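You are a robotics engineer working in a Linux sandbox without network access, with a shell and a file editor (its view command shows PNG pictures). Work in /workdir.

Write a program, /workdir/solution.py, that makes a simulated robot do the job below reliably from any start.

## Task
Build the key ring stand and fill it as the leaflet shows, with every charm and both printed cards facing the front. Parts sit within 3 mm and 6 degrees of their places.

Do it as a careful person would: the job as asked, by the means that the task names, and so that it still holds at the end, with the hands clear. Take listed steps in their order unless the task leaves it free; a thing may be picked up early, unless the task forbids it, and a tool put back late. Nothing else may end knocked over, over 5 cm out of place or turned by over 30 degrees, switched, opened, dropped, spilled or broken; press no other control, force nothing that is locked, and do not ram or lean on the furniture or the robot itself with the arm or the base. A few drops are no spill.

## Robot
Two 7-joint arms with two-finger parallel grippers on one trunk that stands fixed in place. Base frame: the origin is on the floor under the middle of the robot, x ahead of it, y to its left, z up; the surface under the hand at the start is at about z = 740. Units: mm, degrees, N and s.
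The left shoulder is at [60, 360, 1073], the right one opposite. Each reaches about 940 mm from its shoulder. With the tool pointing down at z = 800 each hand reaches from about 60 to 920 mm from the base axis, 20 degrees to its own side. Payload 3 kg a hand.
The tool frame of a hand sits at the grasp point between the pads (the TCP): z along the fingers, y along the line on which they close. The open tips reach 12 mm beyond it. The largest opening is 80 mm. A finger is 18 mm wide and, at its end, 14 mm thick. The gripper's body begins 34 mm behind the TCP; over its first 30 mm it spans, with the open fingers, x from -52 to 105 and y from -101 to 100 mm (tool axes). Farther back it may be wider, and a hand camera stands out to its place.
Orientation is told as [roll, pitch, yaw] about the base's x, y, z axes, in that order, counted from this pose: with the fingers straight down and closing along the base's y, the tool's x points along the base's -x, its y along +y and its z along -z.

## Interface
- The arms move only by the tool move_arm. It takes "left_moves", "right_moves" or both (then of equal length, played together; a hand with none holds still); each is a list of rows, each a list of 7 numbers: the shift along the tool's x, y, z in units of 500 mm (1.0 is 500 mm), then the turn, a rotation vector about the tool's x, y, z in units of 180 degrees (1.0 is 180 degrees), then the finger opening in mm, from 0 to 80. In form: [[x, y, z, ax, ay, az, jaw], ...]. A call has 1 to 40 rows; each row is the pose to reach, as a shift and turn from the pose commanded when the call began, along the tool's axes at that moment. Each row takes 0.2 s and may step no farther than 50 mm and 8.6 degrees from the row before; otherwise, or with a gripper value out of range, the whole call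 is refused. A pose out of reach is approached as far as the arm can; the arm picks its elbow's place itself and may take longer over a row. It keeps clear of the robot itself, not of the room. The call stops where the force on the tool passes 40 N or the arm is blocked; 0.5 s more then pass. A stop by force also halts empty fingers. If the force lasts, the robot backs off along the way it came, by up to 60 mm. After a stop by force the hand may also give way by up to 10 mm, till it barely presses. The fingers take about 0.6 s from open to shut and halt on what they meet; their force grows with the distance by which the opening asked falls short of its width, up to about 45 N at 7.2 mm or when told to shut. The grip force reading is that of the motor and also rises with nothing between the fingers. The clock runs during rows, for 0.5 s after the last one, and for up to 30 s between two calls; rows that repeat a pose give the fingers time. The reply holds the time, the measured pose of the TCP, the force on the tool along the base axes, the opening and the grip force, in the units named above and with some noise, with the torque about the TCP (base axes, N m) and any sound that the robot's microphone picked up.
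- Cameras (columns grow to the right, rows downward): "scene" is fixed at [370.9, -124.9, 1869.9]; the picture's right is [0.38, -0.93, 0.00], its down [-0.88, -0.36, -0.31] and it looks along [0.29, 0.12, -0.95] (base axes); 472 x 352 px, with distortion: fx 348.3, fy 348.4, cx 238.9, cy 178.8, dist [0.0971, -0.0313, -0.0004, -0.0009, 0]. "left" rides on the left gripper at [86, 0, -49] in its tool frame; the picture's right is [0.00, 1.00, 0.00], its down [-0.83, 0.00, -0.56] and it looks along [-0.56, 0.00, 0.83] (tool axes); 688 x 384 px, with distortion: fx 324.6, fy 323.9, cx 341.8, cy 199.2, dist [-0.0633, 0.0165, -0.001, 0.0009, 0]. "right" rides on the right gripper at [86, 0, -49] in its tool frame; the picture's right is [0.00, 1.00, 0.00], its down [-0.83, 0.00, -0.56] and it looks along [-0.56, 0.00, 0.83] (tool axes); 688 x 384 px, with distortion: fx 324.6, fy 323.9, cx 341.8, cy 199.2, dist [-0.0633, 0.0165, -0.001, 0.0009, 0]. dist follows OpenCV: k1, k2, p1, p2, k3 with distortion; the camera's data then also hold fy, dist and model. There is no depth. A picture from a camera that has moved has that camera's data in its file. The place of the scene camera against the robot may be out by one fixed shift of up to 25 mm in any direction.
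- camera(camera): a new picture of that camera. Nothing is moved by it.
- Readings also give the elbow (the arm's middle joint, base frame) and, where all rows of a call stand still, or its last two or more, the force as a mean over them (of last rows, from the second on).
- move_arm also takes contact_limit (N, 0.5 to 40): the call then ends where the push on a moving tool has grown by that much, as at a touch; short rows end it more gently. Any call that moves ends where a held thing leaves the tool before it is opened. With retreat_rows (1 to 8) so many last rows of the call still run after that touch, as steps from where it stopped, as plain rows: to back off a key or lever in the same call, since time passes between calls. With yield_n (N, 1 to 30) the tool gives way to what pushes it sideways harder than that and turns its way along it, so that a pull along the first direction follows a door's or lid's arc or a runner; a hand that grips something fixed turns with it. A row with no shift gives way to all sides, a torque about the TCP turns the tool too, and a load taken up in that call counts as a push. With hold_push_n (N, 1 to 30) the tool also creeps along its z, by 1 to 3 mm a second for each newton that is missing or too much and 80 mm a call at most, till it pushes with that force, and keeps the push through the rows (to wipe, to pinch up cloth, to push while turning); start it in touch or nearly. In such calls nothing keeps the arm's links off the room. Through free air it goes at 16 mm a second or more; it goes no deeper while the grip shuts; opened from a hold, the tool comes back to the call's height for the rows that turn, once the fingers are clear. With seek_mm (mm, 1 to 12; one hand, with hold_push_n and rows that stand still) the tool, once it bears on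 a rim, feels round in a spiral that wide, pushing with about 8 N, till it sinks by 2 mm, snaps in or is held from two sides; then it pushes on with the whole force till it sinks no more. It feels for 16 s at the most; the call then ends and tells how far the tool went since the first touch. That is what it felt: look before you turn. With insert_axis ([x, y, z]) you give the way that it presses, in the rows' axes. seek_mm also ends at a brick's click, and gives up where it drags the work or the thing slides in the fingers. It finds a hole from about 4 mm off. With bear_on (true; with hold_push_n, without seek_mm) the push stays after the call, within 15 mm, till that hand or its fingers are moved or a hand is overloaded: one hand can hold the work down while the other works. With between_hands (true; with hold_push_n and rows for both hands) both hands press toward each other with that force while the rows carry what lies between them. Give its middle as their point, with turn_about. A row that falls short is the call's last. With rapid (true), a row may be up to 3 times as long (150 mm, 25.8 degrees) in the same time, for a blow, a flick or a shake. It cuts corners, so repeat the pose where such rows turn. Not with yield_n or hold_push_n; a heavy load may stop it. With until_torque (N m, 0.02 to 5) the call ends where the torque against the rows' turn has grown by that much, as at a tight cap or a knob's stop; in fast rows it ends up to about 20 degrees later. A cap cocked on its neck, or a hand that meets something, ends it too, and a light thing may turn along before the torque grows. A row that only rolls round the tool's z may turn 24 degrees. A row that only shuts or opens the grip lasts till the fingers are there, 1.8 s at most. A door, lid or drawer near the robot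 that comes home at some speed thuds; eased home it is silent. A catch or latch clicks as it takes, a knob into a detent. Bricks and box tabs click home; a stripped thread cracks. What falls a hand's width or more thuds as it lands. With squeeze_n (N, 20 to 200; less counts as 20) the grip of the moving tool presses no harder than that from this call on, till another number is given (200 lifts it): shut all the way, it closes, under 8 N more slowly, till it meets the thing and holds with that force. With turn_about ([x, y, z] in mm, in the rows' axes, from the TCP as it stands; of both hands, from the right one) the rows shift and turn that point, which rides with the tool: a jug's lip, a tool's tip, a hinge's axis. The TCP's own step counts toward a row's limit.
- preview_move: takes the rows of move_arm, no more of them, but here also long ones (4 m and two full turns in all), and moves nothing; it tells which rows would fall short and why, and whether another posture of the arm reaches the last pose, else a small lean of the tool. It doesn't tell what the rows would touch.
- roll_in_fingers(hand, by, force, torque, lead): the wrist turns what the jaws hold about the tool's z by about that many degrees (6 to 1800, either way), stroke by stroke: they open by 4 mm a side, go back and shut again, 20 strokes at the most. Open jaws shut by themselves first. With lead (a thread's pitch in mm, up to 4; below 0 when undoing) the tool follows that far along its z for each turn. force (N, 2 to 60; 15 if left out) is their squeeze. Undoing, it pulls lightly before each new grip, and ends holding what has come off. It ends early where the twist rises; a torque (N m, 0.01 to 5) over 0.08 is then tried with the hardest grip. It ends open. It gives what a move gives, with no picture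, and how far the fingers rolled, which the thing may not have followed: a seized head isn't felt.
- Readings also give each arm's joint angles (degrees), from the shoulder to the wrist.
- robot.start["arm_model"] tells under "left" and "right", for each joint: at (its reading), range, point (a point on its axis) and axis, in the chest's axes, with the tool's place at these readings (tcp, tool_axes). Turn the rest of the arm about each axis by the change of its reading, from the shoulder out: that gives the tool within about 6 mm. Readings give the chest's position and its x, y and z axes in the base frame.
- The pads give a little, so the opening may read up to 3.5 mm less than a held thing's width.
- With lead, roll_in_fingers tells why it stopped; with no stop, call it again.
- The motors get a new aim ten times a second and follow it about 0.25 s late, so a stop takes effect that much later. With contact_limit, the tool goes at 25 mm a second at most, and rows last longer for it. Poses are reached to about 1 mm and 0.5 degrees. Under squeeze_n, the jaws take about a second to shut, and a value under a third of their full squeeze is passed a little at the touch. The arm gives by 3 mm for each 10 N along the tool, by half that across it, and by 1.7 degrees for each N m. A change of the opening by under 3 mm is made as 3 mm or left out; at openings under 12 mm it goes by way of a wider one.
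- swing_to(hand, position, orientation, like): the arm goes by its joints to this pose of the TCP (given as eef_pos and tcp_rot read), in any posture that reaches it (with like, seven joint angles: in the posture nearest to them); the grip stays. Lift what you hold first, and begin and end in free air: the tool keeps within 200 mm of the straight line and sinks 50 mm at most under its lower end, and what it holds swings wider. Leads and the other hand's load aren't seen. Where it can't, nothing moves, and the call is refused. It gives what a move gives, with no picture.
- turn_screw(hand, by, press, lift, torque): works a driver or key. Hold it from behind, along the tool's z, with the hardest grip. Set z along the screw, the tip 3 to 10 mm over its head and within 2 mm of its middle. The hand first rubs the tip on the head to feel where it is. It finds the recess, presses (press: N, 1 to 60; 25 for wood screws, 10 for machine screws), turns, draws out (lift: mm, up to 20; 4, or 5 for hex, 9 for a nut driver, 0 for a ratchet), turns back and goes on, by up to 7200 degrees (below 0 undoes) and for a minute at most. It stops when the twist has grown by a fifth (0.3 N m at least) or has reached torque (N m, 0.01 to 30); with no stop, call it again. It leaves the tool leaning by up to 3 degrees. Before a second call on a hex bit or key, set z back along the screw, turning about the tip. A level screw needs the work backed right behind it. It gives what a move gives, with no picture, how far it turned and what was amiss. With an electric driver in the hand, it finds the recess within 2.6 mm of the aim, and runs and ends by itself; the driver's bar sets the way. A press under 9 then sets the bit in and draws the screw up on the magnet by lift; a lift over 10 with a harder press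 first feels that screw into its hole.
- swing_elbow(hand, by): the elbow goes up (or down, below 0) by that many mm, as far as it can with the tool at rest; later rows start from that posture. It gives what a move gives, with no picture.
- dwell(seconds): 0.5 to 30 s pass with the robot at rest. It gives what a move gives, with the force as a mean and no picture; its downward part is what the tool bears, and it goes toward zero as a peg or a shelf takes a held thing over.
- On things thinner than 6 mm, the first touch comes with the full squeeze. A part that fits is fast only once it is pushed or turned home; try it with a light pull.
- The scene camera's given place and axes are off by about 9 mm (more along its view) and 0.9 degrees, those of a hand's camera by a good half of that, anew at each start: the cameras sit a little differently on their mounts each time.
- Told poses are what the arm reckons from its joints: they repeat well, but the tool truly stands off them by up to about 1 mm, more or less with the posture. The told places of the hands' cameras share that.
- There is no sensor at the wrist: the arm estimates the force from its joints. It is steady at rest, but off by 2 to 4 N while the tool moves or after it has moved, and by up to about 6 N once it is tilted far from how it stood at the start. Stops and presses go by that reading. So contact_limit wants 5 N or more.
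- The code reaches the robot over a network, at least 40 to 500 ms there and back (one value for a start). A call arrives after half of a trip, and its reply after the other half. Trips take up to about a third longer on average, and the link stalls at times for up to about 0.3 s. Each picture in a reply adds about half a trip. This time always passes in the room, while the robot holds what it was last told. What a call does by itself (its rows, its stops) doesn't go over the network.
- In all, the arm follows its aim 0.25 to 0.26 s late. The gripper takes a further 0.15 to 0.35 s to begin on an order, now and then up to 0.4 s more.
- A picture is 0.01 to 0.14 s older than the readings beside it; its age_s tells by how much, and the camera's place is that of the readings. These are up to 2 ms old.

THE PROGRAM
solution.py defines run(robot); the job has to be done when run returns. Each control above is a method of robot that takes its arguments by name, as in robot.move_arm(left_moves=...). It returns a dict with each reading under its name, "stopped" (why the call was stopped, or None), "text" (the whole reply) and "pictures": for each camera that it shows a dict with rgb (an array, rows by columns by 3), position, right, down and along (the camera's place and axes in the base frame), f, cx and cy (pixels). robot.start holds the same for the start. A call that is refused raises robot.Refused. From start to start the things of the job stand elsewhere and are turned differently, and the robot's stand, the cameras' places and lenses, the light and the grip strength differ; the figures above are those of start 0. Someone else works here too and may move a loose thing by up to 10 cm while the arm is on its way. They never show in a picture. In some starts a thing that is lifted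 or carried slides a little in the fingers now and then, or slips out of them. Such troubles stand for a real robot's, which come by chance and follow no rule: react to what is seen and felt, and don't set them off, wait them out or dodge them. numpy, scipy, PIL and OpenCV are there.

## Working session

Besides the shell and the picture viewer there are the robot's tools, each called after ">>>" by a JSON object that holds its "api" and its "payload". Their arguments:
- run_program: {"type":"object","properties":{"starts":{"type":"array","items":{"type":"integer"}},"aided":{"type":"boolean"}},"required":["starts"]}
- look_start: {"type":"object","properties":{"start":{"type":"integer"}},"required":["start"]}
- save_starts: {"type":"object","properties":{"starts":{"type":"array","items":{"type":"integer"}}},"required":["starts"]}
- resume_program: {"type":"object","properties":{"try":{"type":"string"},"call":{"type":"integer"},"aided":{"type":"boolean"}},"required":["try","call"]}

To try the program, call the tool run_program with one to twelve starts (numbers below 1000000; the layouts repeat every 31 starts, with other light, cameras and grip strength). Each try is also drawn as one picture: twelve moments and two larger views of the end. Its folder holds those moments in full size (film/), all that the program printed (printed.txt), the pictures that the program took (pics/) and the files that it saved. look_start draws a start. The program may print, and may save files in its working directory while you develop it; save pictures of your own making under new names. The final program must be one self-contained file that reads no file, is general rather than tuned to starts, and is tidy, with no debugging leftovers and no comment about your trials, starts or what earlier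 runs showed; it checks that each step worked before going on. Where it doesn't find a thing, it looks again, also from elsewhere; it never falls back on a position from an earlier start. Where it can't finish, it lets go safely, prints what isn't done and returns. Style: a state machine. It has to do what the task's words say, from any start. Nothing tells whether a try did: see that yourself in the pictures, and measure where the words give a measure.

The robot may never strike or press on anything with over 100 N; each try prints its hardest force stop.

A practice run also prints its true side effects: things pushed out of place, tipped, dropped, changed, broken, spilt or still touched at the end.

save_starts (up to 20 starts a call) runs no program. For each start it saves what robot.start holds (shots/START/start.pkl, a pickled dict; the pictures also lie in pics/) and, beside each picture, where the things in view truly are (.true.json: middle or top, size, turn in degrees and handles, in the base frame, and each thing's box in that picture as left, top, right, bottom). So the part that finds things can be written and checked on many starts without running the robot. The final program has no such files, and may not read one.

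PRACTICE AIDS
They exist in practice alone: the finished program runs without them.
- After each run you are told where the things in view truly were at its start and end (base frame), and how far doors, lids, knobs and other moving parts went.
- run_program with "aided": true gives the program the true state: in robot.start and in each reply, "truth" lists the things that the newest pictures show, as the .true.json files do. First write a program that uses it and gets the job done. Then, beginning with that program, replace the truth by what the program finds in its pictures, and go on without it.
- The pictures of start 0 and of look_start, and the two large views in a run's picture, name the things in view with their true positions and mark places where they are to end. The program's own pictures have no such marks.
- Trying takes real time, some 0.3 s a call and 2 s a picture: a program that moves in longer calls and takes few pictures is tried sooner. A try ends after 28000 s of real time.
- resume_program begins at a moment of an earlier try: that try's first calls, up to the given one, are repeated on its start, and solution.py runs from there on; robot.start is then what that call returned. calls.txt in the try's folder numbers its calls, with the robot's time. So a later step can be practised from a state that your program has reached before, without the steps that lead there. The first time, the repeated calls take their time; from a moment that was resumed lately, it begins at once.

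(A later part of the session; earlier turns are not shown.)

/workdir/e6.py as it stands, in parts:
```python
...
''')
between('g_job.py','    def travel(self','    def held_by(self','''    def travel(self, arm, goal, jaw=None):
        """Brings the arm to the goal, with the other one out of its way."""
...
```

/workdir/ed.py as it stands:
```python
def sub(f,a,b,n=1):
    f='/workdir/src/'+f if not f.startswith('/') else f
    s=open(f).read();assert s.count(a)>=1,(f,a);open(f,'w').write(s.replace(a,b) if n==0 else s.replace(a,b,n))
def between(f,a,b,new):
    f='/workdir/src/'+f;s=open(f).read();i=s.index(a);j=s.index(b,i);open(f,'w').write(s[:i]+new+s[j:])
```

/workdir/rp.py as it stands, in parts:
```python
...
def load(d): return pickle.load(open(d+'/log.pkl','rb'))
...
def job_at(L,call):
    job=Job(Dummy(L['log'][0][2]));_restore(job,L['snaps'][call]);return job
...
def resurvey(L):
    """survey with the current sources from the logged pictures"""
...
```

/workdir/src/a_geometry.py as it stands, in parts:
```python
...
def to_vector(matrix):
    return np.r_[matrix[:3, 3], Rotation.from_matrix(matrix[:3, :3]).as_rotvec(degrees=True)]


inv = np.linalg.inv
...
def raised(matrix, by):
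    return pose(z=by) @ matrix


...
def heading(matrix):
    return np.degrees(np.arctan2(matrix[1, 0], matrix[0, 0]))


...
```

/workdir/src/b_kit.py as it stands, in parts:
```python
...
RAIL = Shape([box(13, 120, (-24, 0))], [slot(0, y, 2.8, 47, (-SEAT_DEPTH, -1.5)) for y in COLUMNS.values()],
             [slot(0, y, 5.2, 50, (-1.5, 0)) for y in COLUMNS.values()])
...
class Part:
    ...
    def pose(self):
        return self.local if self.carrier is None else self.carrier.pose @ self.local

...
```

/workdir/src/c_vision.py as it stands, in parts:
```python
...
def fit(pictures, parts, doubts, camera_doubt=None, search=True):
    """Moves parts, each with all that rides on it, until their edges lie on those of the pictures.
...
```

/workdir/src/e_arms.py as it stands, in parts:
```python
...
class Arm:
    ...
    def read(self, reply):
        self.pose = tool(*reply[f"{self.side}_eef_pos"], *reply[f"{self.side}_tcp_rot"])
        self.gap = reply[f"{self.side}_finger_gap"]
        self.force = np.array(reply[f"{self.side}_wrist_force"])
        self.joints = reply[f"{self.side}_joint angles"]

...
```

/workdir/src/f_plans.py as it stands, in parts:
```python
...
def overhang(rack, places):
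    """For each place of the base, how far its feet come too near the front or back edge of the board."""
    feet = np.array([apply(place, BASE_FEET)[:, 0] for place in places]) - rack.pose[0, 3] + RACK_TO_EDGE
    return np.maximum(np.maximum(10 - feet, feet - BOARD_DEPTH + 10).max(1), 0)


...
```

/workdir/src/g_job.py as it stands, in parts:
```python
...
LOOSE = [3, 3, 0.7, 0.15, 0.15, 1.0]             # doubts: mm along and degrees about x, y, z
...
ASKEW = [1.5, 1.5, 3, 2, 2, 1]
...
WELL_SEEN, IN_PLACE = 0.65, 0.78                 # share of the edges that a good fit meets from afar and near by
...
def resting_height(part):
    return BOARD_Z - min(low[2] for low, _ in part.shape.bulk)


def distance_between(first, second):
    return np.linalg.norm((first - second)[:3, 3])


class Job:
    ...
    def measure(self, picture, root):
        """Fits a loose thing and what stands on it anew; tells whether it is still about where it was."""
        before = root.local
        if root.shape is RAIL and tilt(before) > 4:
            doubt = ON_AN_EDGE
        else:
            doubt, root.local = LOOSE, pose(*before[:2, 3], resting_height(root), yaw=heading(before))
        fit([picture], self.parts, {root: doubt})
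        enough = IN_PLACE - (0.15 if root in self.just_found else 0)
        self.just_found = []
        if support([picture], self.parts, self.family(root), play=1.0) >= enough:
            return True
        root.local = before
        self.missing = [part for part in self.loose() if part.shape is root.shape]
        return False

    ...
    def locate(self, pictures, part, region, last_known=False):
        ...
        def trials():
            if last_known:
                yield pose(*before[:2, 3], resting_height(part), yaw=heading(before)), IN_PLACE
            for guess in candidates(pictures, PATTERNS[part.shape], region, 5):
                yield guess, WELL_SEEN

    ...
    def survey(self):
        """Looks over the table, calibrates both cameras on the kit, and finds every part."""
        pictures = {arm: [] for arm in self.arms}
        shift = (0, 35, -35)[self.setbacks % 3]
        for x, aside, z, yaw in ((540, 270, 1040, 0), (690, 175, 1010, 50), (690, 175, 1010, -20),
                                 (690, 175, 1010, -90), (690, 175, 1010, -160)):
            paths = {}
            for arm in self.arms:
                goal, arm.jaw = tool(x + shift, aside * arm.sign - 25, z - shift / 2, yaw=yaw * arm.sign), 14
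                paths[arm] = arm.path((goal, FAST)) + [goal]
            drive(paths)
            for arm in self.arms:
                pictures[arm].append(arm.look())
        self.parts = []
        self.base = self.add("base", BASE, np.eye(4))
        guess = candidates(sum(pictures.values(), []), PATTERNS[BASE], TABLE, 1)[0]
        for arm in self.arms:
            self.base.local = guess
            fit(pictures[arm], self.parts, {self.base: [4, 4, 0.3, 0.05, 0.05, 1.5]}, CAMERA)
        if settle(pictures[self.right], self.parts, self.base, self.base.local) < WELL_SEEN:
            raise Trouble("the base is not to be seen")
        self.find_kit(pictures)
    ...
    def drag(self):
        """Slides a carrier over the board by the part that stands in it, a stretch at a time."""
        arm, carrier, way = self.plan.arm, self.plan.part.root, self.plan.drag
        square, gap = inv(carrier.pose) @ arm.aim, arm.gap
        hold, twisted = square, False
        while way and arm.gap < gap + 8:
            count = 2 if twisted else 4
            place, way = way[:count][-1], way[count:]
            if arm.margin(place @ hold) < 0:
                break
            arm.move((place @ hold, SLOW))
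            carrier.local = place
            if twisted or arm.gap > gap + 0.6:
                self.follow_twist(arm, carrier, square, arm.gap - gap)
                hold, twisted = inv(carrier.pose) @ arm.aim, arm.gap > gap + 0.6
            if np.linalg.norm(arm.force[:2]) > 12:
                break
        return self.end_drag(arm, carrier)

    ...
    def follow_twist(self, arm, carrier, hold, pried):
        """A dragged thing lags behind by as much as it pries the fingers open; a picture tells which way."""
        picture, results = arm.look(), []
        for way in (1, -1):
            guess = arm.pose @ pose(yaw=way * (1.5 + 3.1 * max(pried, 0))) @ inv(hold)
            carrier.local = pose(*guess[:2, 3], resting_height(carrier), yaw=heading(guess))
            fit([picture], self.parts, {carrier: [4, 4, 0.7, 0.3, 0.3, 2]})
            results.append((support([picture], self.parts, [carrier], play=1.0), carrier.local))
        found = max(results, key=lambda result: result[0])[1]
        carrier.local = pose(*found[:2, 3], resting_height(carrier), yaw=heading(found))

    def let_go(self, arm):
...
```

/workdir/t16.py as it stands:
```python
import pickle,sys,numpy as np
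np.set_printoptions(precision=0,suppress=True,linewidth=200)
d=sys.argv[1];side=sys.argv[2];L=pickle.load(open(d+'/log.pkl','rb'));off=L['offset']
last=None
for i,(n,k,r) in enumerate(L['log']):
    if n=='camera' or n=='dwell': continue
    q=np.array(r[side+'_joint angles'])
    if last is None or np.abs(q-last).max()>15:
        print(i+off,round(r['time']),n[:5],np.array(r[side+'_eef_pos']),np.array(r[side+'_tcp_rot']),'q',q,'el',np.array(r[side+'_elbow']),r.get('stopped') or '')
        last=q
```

>>> {"api": "run_program", "payload": {"starts": [19,13]}}

```text
start 19: the program ran to its end; ended at 148 s after 114 calls; force stops 0; side effects: none; picture: runs/021_start19/film.png
truly, at the start (base frame, mm): key ring stand base middle [635.0, -62.0, 758.0], turned 0.0 degrees; stepped side middle [795.0, -280.0, 802.0], turned -90.0 degrees; stepped side middle [795.0, -350.0, 802.0], turned -90.0 degrees; slotted rail middle [572.0, -375.0, 761.0], turned -90.0 degrees; slotted rail middle [629.0, -375.0, 761.0], turned -90.0 degrees; slotted rail middle [686.0, -375.0, 761.0], turned -90.0 degrees; carded pig key ring middle [659.0, 188.0, 791.0], turned -90.0 degrees; carded pig key ring middle [584.0, 252.0, 791.0], turned -90.0 degrees; carded pig key ring middle [734.0, 316.0, 791.0], turned -90.0 degrees; carded bear key ring middle [584.0, 124.0, 791.0], turned -90.0 degrees; carded bear key ring middle [734.0, 188.0, 791.0], turned -90.0 degrees; carded bear key ring middle [659.0, 316.0, 791.0], turned -90.0 degrees; carded cat key ring middle [584.0, 316.0, 791.0], turned -90.0 degrees; carded cat key ring middle [659.0, 124.0, 791.0], turned -90.0 degrees; carded cat key ring middle [734.0, 252.0, 791.0], turned -90.0 degrees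; carded frog key ring middle [659.0, 252.0, 791.0], turned -90.0 degrees
truly, at the end (base frame, mm): key ring stand base middle [705.0, -76.0, 759.0], turned -78.0 degrees; stepped side middle [688.0, 7.0, 802.0], turned -78.0 degrees; stepped side middle [795.0, -350.0, 802.0], turned -90.0 degrees; slotted rail middle [572.0, -375.0, 761.0], turned -90.0 degrees; slotted rail middle [629.0, -375.0, 761.0], turned -90.0 degrees; slotted rail middle [686.0, -375.0, 761.0], turned -90.0 degrees; carded pig key ring middle [659.0, 189.0, 791.0], turned -90.0 degrees; carded bear key ring middle [584.0, 125.0, 791.0], turned -90.0 degrees; carded bear key ring middle [734.0, 189.0, 791.0], turned -90.0 degrees; carded cat key ring middle [659.0, 125.0, 791.0], turned -90.0 degrees; carded frog key ring middle [734.0, 125.0, 791.0], turned -90.0 degrees; sign post middle [795.0, -430.0, 851.0], turned 0.0 degrees; black sign middle [816.0, 271.0, 785.0], turned -90.0 degrees; orange price card middle [816.0, 136.0, 776.0], turned -90.0 degrees; key ring ware board middle [710.0, -80.0, 744.0], turned -90.0 degrees; card holder middle [703.0, 221.0, 759.0], turned -90.0 degrees
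[1.2 1.7 0.6] gap 23.8 0.0 
    #96 cam left
      fit base [ 0.35  0.11  1.7   0.11  0.06 -0.06]
      support base 0.97
      fit side [-0.13 -0.08  0.48 -0.03 -0.04 -0.1 ]
      support side 0.86
      fit side [-0.07 -0.28  0.7  -0.26 -0.31 -0.25]
      support side 0.89
    #97 131s move l n5 [642.8  -7.9 811.4] e [-0.4 -0.3  0.1  0.2 -0.1  0.4] F [1.8 1.6 1.6] gap 23.8 0.1 
    #98 133s move l n1 [642.8  -7.8 811.5] e [-0.4 -0.2  0.2  0.2 -0.1  0.4] F [1.6 1.4 1.9] gap 8.8 23.1 
  [drag]
    #99 134s move l n3 [654.6  -5.  811.5] e [-1.3  0.4  2.   0.3  0.2  1. ] F [-3.9  3.8  5.6] gap 9.9 22.8 
    #100 135s dwel l n0 [654.7  -5.  811.5] e [-1.2  0.4  2.   0.2  0.2  1.1] F [-3.7  3.7  5.4] gap 9.9 22.7 
    #101 cam left
      fit base [-0.72 -2.92 -0.39 -0.15 -0.01  3.96]
      support base 0.57
      fit base [ 1.63  0.55  1.51  0.59 -0.13  0.94]
      support base 1.0
    #102 137s move l n3 [667.1  -1.  811.3] e [ 1.4 -0.  -0.2  0.1  0.  -0.1] F [-2.1  1.4  2.6] gap 12.9 23.1 
    #103 138s dwel l n0 [667.1  -1.  811.2] e [ 1.4 -0.  -0.3  0.1  0.  -0.1] F [-1.8  2.1  3.3] gap 12.9 23.3 
    #104 cam left
      fit base [10.13 -0.03  0.13 -0.01 -0.05 -0.72]
      support base 0.31
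      fit base [ 0.53 -0.13  1.79  0.36 -0.09  0.04]
      support base 0.98
    #105 139s move l n3 [675.2   2.4 811.4] e [-0.4 -0.9  0.2 -0.3 -0.2  0.6] F [0.7 0.  3.4] gap 15.0 23.1 
    #106 140s dwel l n0 [675.2   2.5 811.4] e [-0.4 -0.8  0.2 -0.3 -0.2  0.6] F [ 1.6 -0.1  3.7] gap 15.0 23.8 
    #107 cam left
      fit base [ 1.82  4.09  0.12  0.02 -0.01 -1.43]
      support base 0.23
      fit base [-0.18 -0.28  2.06  0.07  0.09 -0.23]
      support base 1.0
    #108 142s move l n3 [686.2   6.4 811.4] e [-0.3  0.2  0.   0.2  0.1 -0.4] F [-1.1  0.9  3.5] gap 17.0 22.6 
    #109 143s dwel l n0 [686.2   6.4 811.4] e [-0.3  0.2  0.   0.2  0.1 -0.4] F [-1.4  0.9  3.8] gap 17.0 23.0 
    #110 cam left
      fit base [ 2.82  6.44  0.14 -0.02 -0.03 -0.67]
      support base 0.26
      fit base [-2.9  -0.47  2.1   0.06  0.13 -1.87]
      support base 1.0
    #111 145s move l n1 [687.1   6.  810.1] e [ 0.9 -0.4 -1.3  0.  -0.  -1. ] F [-0.1  1.3  0.8] gap 24.1 0.2 
    #112 146s move l n3 [686.7   5.9 839.6] e [ 0.5 -0.4 -1.8  0.  -0.  -1. ] F [0.7 2.1 0.2] gap 24.1 0.1 
    #113 147s dwel l n0 [686.5   5.9 839.8] e [ 0.3 -0.4 -1.6  0.  -0.  -1. ] F [0.6 1.7 0. ] gap 24.1 0.1 
    #114 cam left
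      fit base [0.23 0.19 1.82 0.1  0.11 0.25]
      support base 0.95
END 147.3

start 13: the program ran to its end; ended at 204 s after 154 calls; force stops 0; side effects: none; picture: runs/021_start13/film.png
truly, at the start (base frame, mm): key ring stand base middle [768.0, -1.0, 759.0], turned 173.0 degrees; stepped side middle [845.0, -180.0, 802.0], turned -90.0 degrees; stepped side middle [845.0, -250.0, 802.0], turned -90.0 degrees; slotted rail middle [617.0, -304.0, 761.0], turned -99.0 degrees; slotted rail middle [679.0, -275.0, 761.0], turned -90.0 degrees; slotted rail middle [736.0, -275.0, 761.0], turned -90.0 degrees; carded pig key ring middle [709.0, 288.0, 791.0], turned -90.0 degrees; carded pig key ring middle [634.0, 352.0, 791.0], turned -90.0 degrees; carded pig key ring middle [784.0, 416.0, 791.0], turned -90.0 degrees; carded bear key ring middle [634.0, 224.0, 791.0], turned -90.0 degrees; carded bear key ring middle [784.0, 288.0, 791.0], turned -90.0 degrees; carded bear key ring middle [709.0, 416.0, 791.0], turned -90.0 degrees; carded cat key ring middle [634.0, 416.0, 791.0], turned -90.0 degrees; carded cat key ring middle [709.0, 224.0, 791.0], turned -90.0 degrees; carded cat key ring middle [784.0, 352.0, 791.0], turned -90.0 degrees; carded frog key ring middle [709.0, 352.0, 791.0], turned -90.0 degrees
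truly, at the end (base frame, mm): key ring stand base middle [680.0, 0.0, 759.0], turned -86.0 degrees; stepped side middle [686.0, -85.0, 802.0], turned -86.0 degrees; stepped side middle [674.0, 84.0, 802.0], turned -86.0 degrees; slotted rail middle [632.0, -4.0, 795.0], turned -86.0 degrees; slotted rail middle [679.0, -275.0, 761.0], turned -90.0 degrees; slotted rail middle [736.0, -275.0, 761.0], turned -90.0 degrees; carded bear key ring middle [783.0, 288.0, 791.0], turned -90.0 degrees; carded frog key ring middle [783.0, 224.0, 791.0], turned -90.0 degrees; sign post middle [762.0, 5.0, 849.0], turned 94.0 degrees; black sign middle [865.0, 370.0, 785.0], turned -90.0 degrees; orange price card middle [865.0, 235.0, 776.0], turned -90.0 degrees; key ring ware board middle [760.0, 20.0, 744.0], turned -90.0 degrees; door lever middle [389.0, 671.0, 1021.0], turned to -0.0 degrees (shut 0.0, open 40.0); parts holder middle [845.0, -270.0, 759.0], turned -90.0 degrees; card holder middle [752.0, 320.0, 759.0], turned -90.0 degrees
truly, parts that move: door lever turns from 0 (shut) to 40 (open) degrees: -0 at the start, -0 to -0 on the way, -0 at the end
 0.44 -0.22 -0.14  0.03 -0.04 -0.04]
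      support base 0.93
      fit side [ 0.03 -0.03  0.26 -0.05 -0.17 -0.01]
      support side 0.86
      fit side [ 0.11 -0.1   0.28 -0.14 -0.3  -0.05]
      support side 0.87
left side is in
  [choose]
PLAN @137 right rail -> rail 1 [ 0.  0. -6.  0. 90.]
  [take]
    #138 185s move r n16 [ 616.8 -303.4  799. ] e [ 0.3  0.5  1.7 -0.2  0.2 -0.2] F [0.  1.2 1.1] gap 37.6 0.1 
    #139 186s dwel r n0 [ 616.8 -303.3  799. ] e [ 0.3  0.6  1.7 -0.2  0.2 -0.2] F [-0.2  1.   0.9] gap 37.6 0.1 
    #140 cam right
      fit rail [0.56 0.46 0.44 0.08 0.   0.  ]
      support rail 1.0
    #141 188s move r n5 [ 616.8 -303.7  767.2] e [-0.4 -0.2 -0.2  0.2 -0.   0.2] F [-0.4  0.9  0.7] gap 37.6 0.0 
    #142 190s move r n1 [ 616.7 -303.7  766.8] e [-0.5 -0.2 -0.6  0.2 -0.   0.2] F [-1.3 -0.5  0.6] gap 26.0 22.3 
    #143 191s move r n4 [ 616.4 -303.4  788.9] e [-0.8  0.1 -0.5  0.2 -0.   0.2] F [-0.1 -0.1 -3. ] gap 26.0 21.8 
  [set_in]
    #144 194s move r n12 [630.3  -3.1 818.4] e [-1.4  0.5 -0.8  0.1 -0.2 -0. ] F [0.9 0.2 0.5] gap 26.0 21.9 
    #145 195s dwel r n0 [630.3  -3.5 818.6] e [-1.4  0.1 -0.6  0.1 -0.2 -0. ] F [0.5 0.2 1. ] gap 26.0 22.0 
    #146 cam right
      fit base [ 0.08  0.1  -0.31  0.   -0.06  0.2 ]
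      support base 0.98
      fit grasp [-0.2   0.04  0.05  0.   -0.03  0.08]
      support rail 0.92
      fit grasp [ 0.38  0.05 -0.32  0.   -0.48  0.08]
      support rail 0.92
    #147 197s move r n1 [631.9  -4.3 811.6] e [ 0.1 -0.4  0.   0.1 -0.1  0.2] F [-1.   0.2  0.8] gap 26.0 21.8 
    #148 198s move r n5 [631.6  -4.3 803.3] e [-0.1 -0.6 -0.3  0.  -0.   0.1] F [-1.7 -0.5  0.1] gap 26.0 22.1 
    #149 200s move r n4 [631.9  -4.2 800.9] e [ 0.2 -0.5  3.3  0.2 -0.   0.2] F [-2.4 -0.9  6.6] gap 26.0 22.2 
    #150 200s move r n1 [632.   -4.1 801. ] e [ 0.3 -0.4  0.4  0.2 -0.   0.2] F [-0.4  0.5  1.6] gap 26.0 22.5 
    #151 202s move r n1 [632.  -4. 801.] e [ 0.3 -0.3  0.4 -0.2  0.2  0.2] F [ 0.1 -0.2  1.1] gap 37.8 0.1 
    #152 203s move r n3 [631.7  -3.7 830.9] e [ 0.  -0.1  0.3 -0.2  0.2  0.2] F [-1.3  0.8 -1.3] gap 37.8 0.1 
  [check]
    #153 204s dwel r n0 [631.7  -3.8 830.7] e [ 0.  -0.2  0.1 -0.2  0.2  0.2] F [-1.4  0.7 -1.3] gap 37.8 0.0 
    #154 cam right
      fit base [0.13 0.01 0.11 0.05 0.09 0.14]
      support base 0.98
      fit rail [ 0.01 -0.06  0.13  0.19  0.   -0.  ]
      support rail 0.98
      fit rail [ 0.01 -0.03  0.09  0.32  0.01 -0.  ]
      support rail 0.98
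rail 1 is in
END 204.1
```

```bash
cd /workdir && python brief.py runs/021_start*; for s in 19 13; do echo == $s; grep -E "^    #|^  \[|support|PLAN" runs/021_start$s/printed.txt | awk '/\[drag\]|\[hoist\]/{f=1} /\[choose\]/{f=0} f' | grep -v -E "cam|dwel|support" | cut -c1-130 | head -40; done; python t16.py runs/021_start13 left; grep swin runs/021_start*/printed.txt
```

```text
== runs/021_start13
@25 right side -> right side 26s t0.94 s1.00 G0.81 c0.95
@44 left side -> drag 63s t0.93 [drag] d0.99
@101 right post -> post 125s t0.94 s0.94 G0.85 c0.95
@120 right side -> left side 154s t0.95 s0.94 G0.88 c0.93
@137 right rail -> rail 1 180s t1.00 s0.98 G0.92 c0.98 | END 204.1
== runs/021_start19
@25 right side -> left side 26s t0.95 s1.00 G0.96 c0.97
@44 right side -> drag 65s t0.97 [hoist] h0.96
@54 right side -> drag 80s t0.97 [drag] d0.27(d7)
@73 left side -> drag 100s t0.97 [drag] d0.46(d5)
@93 left side -> drag 126s t0.97 [drag] d0.57 | END 147.3
== 19
  [hoist]
    #50 75s move r n19 [590.4 -64.8 811.5] e [ 0.6 -0.4  2.5  0.1 -0.1 -0.1] F [ 1.6 -0.2  1.6] gap 8.5 23.3 
    #51 77s move r n1 [590.2 -64.7 811.9] e [ 0.4 -0.3  2.9 -0.1 -0.  -0. ] F [ 0.1  0.6 -0.4] gap 23.5 0.1 
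    #52 78s move r n3 [589.4 -65.  839.1] e [-0.4 -0.5  0.1 -0.1 -0.  -0. ] F [-0.6  2.3 -1.1] gap 23.5 0.0 
  [drag]
    #60 87s move r n4 [602.3 -71.1 810.3] e [-2.7  3.8  0.9  0.   0.5  1. ] F [-8.   4.1  4.5] gap 8.8 23.0 
    #61 88s move r n4 [608.  -51.4 809.9] e [-1.   0.6  0.5 -0.1  0.4  1. ] F [-1.1 -1.9  3. ] gap 11.2 22.5 
    #64 92s move r n4 [614.1 -41.  809.7] e [ 0.  -0.2 -0.2  0.1  0.   0.4] F [-3.   0.4  2.5] gap 15.3 23.0 
    #67 94s move r n4 [620.6 -31.4 809.5] e [ 0.7 -0.7 -0.2  0.  -0.4 -0.1] F [-2.9 -1.8  3.6] gap 17.0 22.8 
    #70 98s move r n1 [620.7 -31.2 808.6] e [ 0.   0.2 -0.9  0.  -0.  -1.1] F [-0.8  0.3  0.7] gap 23.8 0.1 
    #71 99s move r n3 [621.2 -30.8 839.3] e [ 0.6  0.8 -0.2  0.  -0.  -1.1] F [-1.2  1.1 -1.8] gap 23.8 0.1 
  [drag]
    #81 115s move l n3 [627.2 -21.9 811.4] e [ 1.2  0.2  1.9 -0.2  0.1  0.7] F [0.6 1.8 4. ] gap 10.2 22.9 
    #84 118s move l n3 [634.3 -13.5 811.3] e [-0.1  0.2 -0.1  0.1 -0.   0.2] F [0.3 2.1 5.2] gap 13.3 22.6 
    #87 120s move l n4 [643.4  -7.4 811.2] e [-0.1 -0.9 -0.1 -0.1 -0.1  0.2] F [-0.2  0.6  6.9] gap 17.0 23.8 
    #90 124s move l n1 [643.4  -7.1 811.1] e [ 0.   0.3 -0.1 -0.   0.1  0.1] F [0.8 1.7 1.8] gap 23.8 0.1 
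    #91 125s move l n3 [642.7  -7.2 839.1] e [-0.6  0.2 -2.1 -0.   0.1 -1.2] F [1.4 1.9 0.8] gap 23.8 0.0 
  [drag]
    #99 134s move l n3 [654.6  -5.  811.5] e [-1.3  0.4  2.   0.3  0.2  1. ] F [-3.9  3.8  5.6] gap 9.9 22.8 
    #102 137s move l n3 [667.1  -1.  811.3] e [ 1.4 -0.  -0.2  0.1  0.  -0.1] F [-2.1  1.4  2.6] gap 12.9 23.1 
    #105 139s move l n3 [675.2   2.4 811.4] e [-0.4 -0.9  0.2 -0.3 -0.2  0.6] F [0.7 0.  3.4] gap 15.0 23.1 
    #108 142s move l n3 [686.2   6.4 811.4] e [-0.3  0.2  0.   0.2  0.1 -0.4] F [-1.1  0.9  3.5] gap 17.0 22.6 
    #111 145s move l n1 [687.1   6.  810.1] e [ 0.9 -0.4 -1.3  0.  -0.  -1. ] F [-0.1  1.3  0.8] gap 24.1 0.2 
    #112 146s move l n3 [686.7   5.9 839.6] e [ 0.5 -0.4 -1.8  0.  -0.  -1. ] F [0.7 2.1 0.2] gap 24.1 0.1 
== 13
  [drag]
    #52 80s move l n6 [657.1  29.7 810.9] e [ 1.3 -0.5  1.7 -0.  -0.4 -0.3] F [ 5.9 -3.6  0.7] gap 8.8 21.7 
    #53 81s move l n4 [655.2   8.  810.1] e [-0.4  0.7  0.9  0.2  0.3 -0.6] F [1.1 2.5 0.9] gap 10.6 21.6 
    #56 84s move l n4 [658.3  -4.8 810.3] e [ 0.3 -0.9  0.2 -0.1  0.2 -0.4] F [-0.3  0.7 -0.6] gap 13.4 21.7 
    #59 87s move l n4 [662.  -15.5 810.3] e [ 0.4 -0.2  0.  -0.1  0.   0.2] F [0.3 0.2 1.3] gap 14.3 22.1 
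    #62 90s move l n3 [665.8 -24.8 810. ] e [-0.6  0.9 -0.2 -0.1  0.2 -0.1] F [-0.7  0.5  1. ] gap 15.0 21.7 
    #65 93s move l n3 [673.8 -35.7 810.2] e [ 0.4 -0.6  0.2  0.  -0.1 -0. ] F [ 0.8 -0.4  1.1] gap 15.4 21.8 
    #68 95s move l n3 [680.8 -43.8 810.1] e [ 0.   0.2 -0.1 -0.1 -0.2  0.2] F [-0.7  1.4  0. ] gap 15.8 21.6 
    #71 98s move l n3 [690.2 -50.9 810.3] e [ 0.5  0.5  0.1 -0.   0.4  0.1] F [-2.   0.8  0.5] gap 15.8 21.7 
    #74 101s move l n3 [699.8 -57.6 810.2] e [ 0.  -0.2 -0.1  0.2 -0.  -0.1] F [0.  0.9 1.1] gap 15.8 21.5 
    #77 104s move l n3 [710.5 -62.2 810.1] e [ 0.4  0.4 -0.1  0.1 -0.3  0.2] F [ 0.5 -0.2  1.2] gap 15.6 22.2 
    #80 106s move l n3 [720.9 -66.  810.4] e [-0.2  0.   0.4 -0.4  0.1 -0.2] F [ 1.7 -0.4 -0.7] gap 15.8 22.2 
    #83 109s move l n3 [732.8 -67.1 810.5] e [ 0.2  0.5  0.2  0.2  0.2 -0.2] F [-0.2  0.1  0.1] gap 16.1 22.1 
    #86 111s move l n1 [730.7 -69.2 810.6] e [ 1.4  1.8  0.2 -0.1 -0.2 -0. ] F [3.  2.4 2.4] gap 16.7 21.9 
    #89 114s move l n4 [711.9 -77.5 811.1] e [ 1.2  0.3  0.3  0.  -0.3  0.3] F [4.9 3.2 0.3] gap 16.5 21.9 
    #92 117s move l n4 [693.  -84.5 811. ] e [ 0.9 -0.4 -0.1  0.1  0.   0.2] F [4.4 2.7 0.8] gap 14.5 22.1 
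    #95 120s move l n3 [681.3 -86.5 811.3] e [-0.9 -0.4  0.3  0.3 -0.2  0.2] F [5.2 0.2 2.2] gap 13.0 21.9 
    #98 123s move l n1 [681.4 -86.5 811.4] e [ 0.1  0.1  0.1  0.  -0.  -0.1] F [ 1.8 -0.9 -0.3] gap 23.8 0.1 
    #99 124s move l n3 [674.3 -89.3 840.2] e [-1.6 -1.2 -0.6 -0.   0.3  0.3] F [ 0.9  0.3 -0.1] gap 23.8 0.1 
0 0 start [ 526.  396. 1052.] [0. 0. 0.] q [ -3. -12.  -1. 136.  -0.  57.  -4.] el [  72.  363. 1399.] 
1 2 move_ [ 540.  245. 1040.] [0. 0. 0.] q [  4.  -7.   9. 132.   1.  56.  12.] el [ 100.  344. 1397.] 
6 7 move_ [ 690.  150. 1010.] [ 0.  0. 50.] q [11. 23.  8. 96. -4. 61. 71.] el [ 254.  309. 1331.] 
11 13 move_ [ 691.  150. 1010.] [ -0.  -0. -20.] q [ 3. 24. 18. 96. -8. 61.  3.] el [ 259.  324. 1329.] 
16 18 move_ [ 690.  150. 1010.] [  0.   0. -90.] q [ -5.  26.  27.  96. -13.  62. -64.] el [ 265.  339. 1327.] 
21 24 move_ [ 690.  150. 1011.] [  -0.   -0. -160.] q [ -14.   29.   39.   95.  -20.   64. -130.] el [ 274.  361. 1320.] 
26 38 move_ [ 640.  240. 1060.] [ 0. -0. -0.] q [ -6.   9.  19. 110.  -3.  62.  14.] el [ 187.  347. 1374.] 
27 40 swing [ 440.  345. 1060.] [-0.  0.  0.] q [  1. -29.   1. 149.   1.  60.   2.] el [ -21.  360. 1389.] 
47 74 move_ [684.  16. 837.] [  0. -10. -97.] q [ 15.  45.  14.  90.  -1.  43. -71.] el [ 324.  266. 1241.] 
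53 81 move_ [655.   8. 810.] [ -0. -10. -82.] q [ 19.  43.  11.  98.   1.  34. -56.] el [ 315.  254. 1247.] 
56 84 move_ [658.  -5. 810.] [ -0. -10. -66.] q [ 24.  44.   7.  97.   3.  32. -39.] el [ 308.  236. 1245.] 
59 87 move_ [662. -16. 810.] [ -1. -10. -49.] q [ 30.  44.   2.  96.   5.  30. -22.] el [ 301.  218. 1242.] 
65 93 move_ [674. -36. 810.] [ -1. -10. -31.] q [37. 47. -5. 90.  7. 32. -2.] el [ 294.  192. 1227.] 
71 98 move_ [690. -51. 810.] [ -1. -10. -13.] q [ 42.  52. -10.  83.   8.  37.  17.] el [ 292.  172. 1205.] 
77 104 move_ [710. -62. 810.] [ -0. -10.   2.] q [ 45.  57. -15.  73.  10.  43.  33.] el [ 295.  158. 1176.] 
86 111 move_ [731. -69. 811.] [ -0. -10.  22.] q [ 46.  65. -20.  60.  11.  52.  53.] el [ 303.  151. 1138.] 
99 124 move_ [674. -89. 840.] [ -0. -10.  19.] q [ 53.  54. -22.  77.  12.  47.  52.] el [ 263.  137. 1199.] 
102 128 move_ [ 639.  241. 1059.] [-0.  0. -0.] q [ 37.   9. -26. 110.   5.  62.   8.] el [ 179.  317. 1374.] 
103 130 swing [ 440.  345. 1060.] [-0. -0.  0.] q [  1. -29.   1. 149.   1.  59.   2.] el [ -22.  360. 1389.] 
runs/021_start13/printed.txt:    #27 40s swin l n0 [ 439.6  345.  1059.7] e [-200.4  105.    -0.3   -0.2   -0.     0.1] F [ 0.9 -1.6 -0.1] gap 14.1 0.0 
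runs/021_start13/printed.txt:    #46 70s swin r n0 [ 440.  -345.1 1059.5] e [-200.  -105.1   -0.5    0.    -0.1    0.1] F [0.  0.1 0.3] gap 23.8 0.1 
runs/021_start13/printed.txt:    #103 130s swin l n0 [ 439.6  344.6 1060.4] e [-200.4  104.6    0.4   -0.1   -0.3   -0. ] F [0.5 0.6 1.4] gap 23.8 0.2 
runs/021_start19/printed.txt:    #27 40s swin l n0 [ 440.2  344.9 1059.7] e [-199.8  104.9   -0.3   -0.2   -0.3   -0. ] F [1.2 1.4 0.8] gap 14.3 0.0 
runs/021_start19/printed.txt:    #75 105s swin r n0 [ 439.9 -345.5 1059.7] e [-200.1 -105.5   -0.3    0.1   -0.2    0.1] F [ 1.5  2.  -0.5] gap 23.8 0.1 
```

```bash
cd /workdir && cat > e7.py <<'E'
from ed import *
sub('g_job.py','''def distance_between''','''def levelled(part, place=None):
    """The pose of a part that stands flat on the board at this place, or at its own."""
    place = part.pose if place is None else place
    return pose(*place[:2, 3], resting_height(part), yaw=heading(place))


def distance_between''')
sub('g_job.py','''LOOSE, pose(*before[:2, 3], resting_height(root), yaw=heading(before))''','''LOOSE, levelled(root)''')
sub('g_job.py','''yield pose(*before[:2, 3], resting_height(part), yaw=heading(before)), IN_PLACE''','''yield levelled(part), IN_PLACE''')
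sub('g_job.py','''            guess = arm.pose @ pose(yaw=way * (1.5 + 3.1 * max(pried, 0))) @ inv(hold)
            carrier.local = pose(*guess[:2, 3], resting_height(carrier), yaw=heading(guess))
            fit([picture], self.parts, {carrier: [4, 4, 0.7, 0.3, 0.3, 2]})
''','''            carrier.local = levelled(carrier, arm.pose @ pose(yaw=way * (1.5 + 3.1 * max(pried, 0))) @ inv(hold))
            fit([picture], self.parts, {carrier: [4, 4, 1, 0.5, 0.5, 2]})
''')
sub('g_job.py','''        found = max(results, key=lambda result: result[0])[1]
        carrier.local = pose(*found[:2, 3], resting_height(carrier), yaw=heading(found))
''','''        carrier.local = levelled(carrier, max(results, key=lambda result: result[0])[1])
''')
sub('g_job.py','''        square, gap = inv(carrier.pose) @ arm.aim, arm.gap
        hold, twisted = square, False
        while way and arm.gap < gap + 8:''','''        square, gap = inv(levelled(carrier)) @ arm.aim, arm.gap
        hold, twisted = raised(square, 2), False
        while way and arm.gap < gap + 10:''')
sub('g_job.py','''        for arm in self.arms:
            roots = {part: LOOSE for part in self.parts if part.carrier is None and part.shape is not RAIL}
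            fit(''','''        for arm in self.arms:
            roots = {part: LOOSE for part in self.parts if part.carrier is None and part.shape is not RAIL}
            for root in roots:
                root.local = levelled(root)
            if overhang(self.rack, [self.base.pose])[0] > 16:
                roots[self.base] = ASKEW
            fit(''')
E
cp -r src src_bak; python e7.py; cat > t18.py <<'E'
from rp import *
for d in sys.argv[1:]:
    L=load(d);job=resurvey(L);old=job_at(L,25)
    print(d)
    for a,b in zip(job.arms,old.arms): print('  ',a.side,to_vector(inv(b.mount)@a.mount).round(2))
    print('  ',[to_vector(p.pose)[[2,3,4]].round(1).tolist() for p in job.parts if p.carrier is None][:3],[to_vector(p.pose)[[2,3,4]].round(1).tolist() for p in old.parts if p.carrier is None][:3])
E
python t18.py runs/021_start19 runs/021_start13 runs/020_start15 runs/019_start8
```

```text
runs/021_start19
   left [ 0.02 -1.    1.39 -0.01 -0.   -0.  ]
   right [-0.   -0.98  1.47  0.    0.   -0.  ]
   [[767.4, -0.5, -0.6], [768.8, 0.0, 0.0], [768.4, -0.0, -0.0]] [[769.2, -0.4, -0.5], [770.5, 0.0, 0.0], [770.2, 0.0, -0.0]]
runs/021_start13
   left [ 0.01 -0.19  0.25 -0.   -0.    0.  ]
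   right [ 0.04 -0.14  0.24  0.   -0.   -0.01]
   [[768.6, 0.1, 0.0], [768.9, -0.0, 0.1], [768.6, 0.0, -0.1]] [[768.9, 0.1, -0.0], [769.2, 0.0, 0.1], [769.0, 0.1, -0.1]]
runs/020_start15
   left [-0.02 -0.2   0.29  0.    0.    0.  ]
   right [ 0.03 -0.19  0.31  0.   -0.   -0.  ]
   [[768.6, 0.1, 0.0], [769.3, -0.0, -0.0], [768.1, 0.1, 0.1]] [[769.0, 0.1, -0.0], [769.7, -0.0, -0.1], [768.6, 0.1, 0.0]]
runs/019_start8
   left [ 0.   -0.04  0.1   0.   -0.   -0.  ]
   right [ 0.03 -0.03  0.12  0.01 -0.   -0.  ]
   [[768.7, 0.1, -0.0], [769.1, -0.0, -0.1], [768.3, 0.0, -0.0]] [[768.8, 0.1, -0.0], [769.2, 0.0, -0.1], [768.6, 0.0, -0.0]]
```

```bash
cd /workdir && cat > t19.py <<'E'
import sys,re,glob,collections
import numpy as np
R=collections.defaultdict(list)
for d in sys.argv[1:]:
    s=open(d+'/printed.txt').read()
    for m in re.finditer(r'\[check\]\n((?:    .*\n)+)',s):
        ls=[l.strip() for l in m[1].split('\n') if l.strip().startswith(('fit','support'))]
        if len(ls)<6: continue
        name=ls[2][4:ls[2].index('[')].strip()
        v=lambda l:np.array([float(x) for x in l[l.index('[')+1:-1].split()])
        R[name].append((d[5:],float(ls[1].split()[-1]),float(ls[3].split()[-1]),v(ls[2]),float(ls[5].split()[-1]),v(ls[4])))
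np.set_printoptions(precision=1,suppress=True,linewidth=200)
for n,L in R.items():
    print(n,len(L),'base min',min(x[1] for x in L),'near',sorted(x[2] for x in L)[:8])
    for x in L:
        if x[2]<.7: print('    ',*x)
E
python t19.py runs/01[4-9]_* runs/02*; grep INSPECT runs/019_start8/printed.txt
```

```text
sign 5 base min 0.77 near [0.78, 0.86, 0.94, 0.94, 0.97]
price card 5 base min 0.76 near [0.52, 0.84, 0.95, 0.97, 0.97]
     017_start0 0.76 0.52 [-0.4 -0.2  0.   0.   0.2  0.1] 0.65 [ 0.2 -1.6  3.2  1.4  2.2  1.4]
yellow 7 base min 0.77 near [0.33, 0.37, 0.45, 0.51, 0.52, 0.54, 0.89]
     017_start0 0.77 0.52 [ 0.1 -0.2  0.1  0.  -0.2  0. ] 0.67 [ 0.4  0.   0.1  0.2 -1.  -0.3]
     018_start5 0.92 0.45 [-0.3  0.3 -0.1 -0.   0.3  0.2] 0.6 [-0.8 -0.1  1.8 -0.5 -2.6  0.4]
     019_start26 0.92 0.37 [-0.1  0.2 -0.1 -0.   0.3  0.2] 0.92 [ 0.1 -0.4  0.8  0.7 -1.2 -0.1]
     019_start8 0.94 0.51 [-0.2  0.2 -0.1 -0.   0.4  0.1] 0.61 [-0.8  0.1  2.1 -0.4 -2.8  0.7]
     019_start8 0.87 0.33 [-0.1 -0.1  0.   0.  -0.1 -0. ] 0.63 [ 1.9  0.   1.  -0.1  5.1  0.2]
     019_start8 0.86 0.54 [-0.5 -0.3  0.1  0.1  0.   0.1] 0.82 [ 0.1 -0.3  1.2  0.3  1.6 -0.2]
blue 8 base min 0.79 near [0.46, 0.47, 0.58, 0.6, 0.87, 0.87, 0.9, 0.94]
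     018_start5 0.88 0.46 [ 0.4 -0.1  0.   0.   0.2 -0. ] 0.6 [-0.4 -0.   1.1 -1.1 -2.9  0.5]
     019_start26 0.94 0.47 [-0.2 -0.6 -0.2  0.   0.5 -0.2] 0.94 [ 0.1  0.5  1.2  0.3 -1.5  0.1]
     019_start8 0.94 0.6 [-0.  -0.1  0.   0.   0.2 -0.1] 0.7 [-0.5  0.1  1.5 -1.5 -2.9  0.6]
     019_start8 0.88 0.58 [ 0.1 -0.  -0.  -0.   0.4 -0. ] 0.75 [ 2.3 -0.1 -0.3 -0.   0.9 -1.6]
red 15 base min 0.6 near [0.28, 0.4, 0.41, 0.43, 0.53, 0.53, 0.56, 0.61]
     017_start0 0.78 0.56 [-0.1 -0.  -0.  -0.   0.4 -0. ] 0.94 [-0.3  0.2  0.2  0.4 -1.4 -0. ]
     017_start0 0.6 0.43 [ 0.2 -0.1  0.   0.   0.1 -0. ] 0.89 [ 0.1 -0.2 -0.4 -0.4  2.3  0.1]
     018_start5 0.89 0.28 [ 0.1 -0.3  0.1  0.1  0.1  0.1] 0.67 [ 0.2  0.1  0.5 -0.3  3.   0.7]
     018_start5 0.87 0.41 [-0.3 -0.2 -0.   0.   0.3 -0.1] 0.94 [-0.2  0.4  0.8  0.5 -1.6 -0.1]
     018_start5 0.86 0.53 [ 0.1 -0.1 -0.   0.   0.1  0. ] 0.94 [-0.   1.1  1.9 -0.3 -1.6  0.3]
     019_start8 0.93 0.53 [-0.2  0.  -0.  -0.   0.2 -0.1] 0.62 [-0.2  0.1  0.1 -1.2 -3.6  0.4]
     019_start8 0.88 0.61 [-0.4  0.3  0.2 -0.  -0.5 -0.1] 0.85 [ 0.2  0.1  0.6  0.1 -1.6  0.1]
     019_start8 0.84 0.4 [-0.1 -0.4 -0.1  0.   0.5  0. ] 0.94 [-0.1  0.4 -0.   0.3 -1.4  0.2]
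white 10 base min 0.61 near [0.42, 0.43, 0.49, 0.78, 0.79, 0.9, 0.9, 0.9]
     017_start0 0.72 0.43 [ 0.3 -0.3  0.1  0.  -0.2 -0.1] 0.83 [ 0.5 -0.4  2.4  0.1  1.5  0.2]
     018_start5 0.83 0.49 [-0.1  0.1  0.1 -0.   0.4 -0. ] 0.93 [ 0.3  0.1  0.9 -0.2  3.  -0. ]
     019_start8 0.91 0.42 [-0.3 -0.  -0.   0.   0.3 -0. ] 0.91 [-0.5  0.  -0.  -0.3 -1.6  0.1]
side 21 base min 0.86 near [0.74, 0.82, 0.82, 0.83, 0.84, 0.84, 0.85, 0.86]
post 10 base min 0.91 near [0.85, 0.87, 0.88, 0.89, 0.9, 0.92, 0.92, 0.92]
rail 17 base min 0.93 near [0.86, 0.87, 0.88, 0.9, 0.9, 0.9, 0.91, 0.92]
INSPECT right side [-0.1 -0.3 -0.   0.  -0.   0. ] 0.92
INSPECT left side [-0.1 -0.5 -0.1  0.  -0.1  0.1] 0.75
INSPECT post [-0.2  0.  -0.6  0.1 -0.3  0. ] 0.95
INSPECT rail 1 [-0.1  0.5  0.2 -0.1 -0.  -0. ] 0.89
INSPECT rail 2 [ 0.1 -0.4  0.3  0.   0.3  0.1] 0.79
INSPECT rail 3 [ 0.3 -0.  -0.2  0.  -0.1 -0.1] 0.81
INSPECT sign [-0.  -0.  -1.9  0.1 -0.  -0. ] 0.85
INSPECT price card [-0.5 -1.2 -0.2  0.  -0.1  0. ] 0.85
INSPECT yellow key ring in row 1 [-0.   0.7  0.2 -0.   0.   0. ] 0.92
INSPECT blue key ring in row 1 [-0.   0.6  0.1 -0.1  0.   0. ] 0.86
INSPECT red key ring in row 1 [-0.2  0.6 -0.2  0.  -0.1  0. ] 0.89
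INSPECT white key ring in row 1 [ 0.2  0.2  0.  -0.   0.   0. ] 0.93
INSPECT red key ring in row 2 [ 0.4 -0.6  0.3  0.1  0.1 -0. ] 0.93
INSPECT red key ring in row 3 [ 0.1  0.4  0.  -0.   0.   0. ] 0.99
INSPECT white key ring in row 3 [ 0.3 -0.7  0.6  0.   0.1 -0. ] 0.86
INSPECT white key ring in row 2 [ 0.5 -0.4  0.4  0.   0.2  0. ] 0.86
INSPECT blue key ring in row 2 [ 0.4  0.2  0.4 -0.   0.1  0. ] 0.89
INSPECT blue key ring in row 3 [-0.2 -0.1 -0.2  0.  -0.1 -0. ] 0.95
INSPECT yellow key ring in row 3 [ 0.6  0.   3.1  1.8  1.1 -0.2] 0.67
INSPECT yellow key ring in row 2 [ 0.1 -0.7 -0.1  0.1  0.  -0. ] 0.87
```

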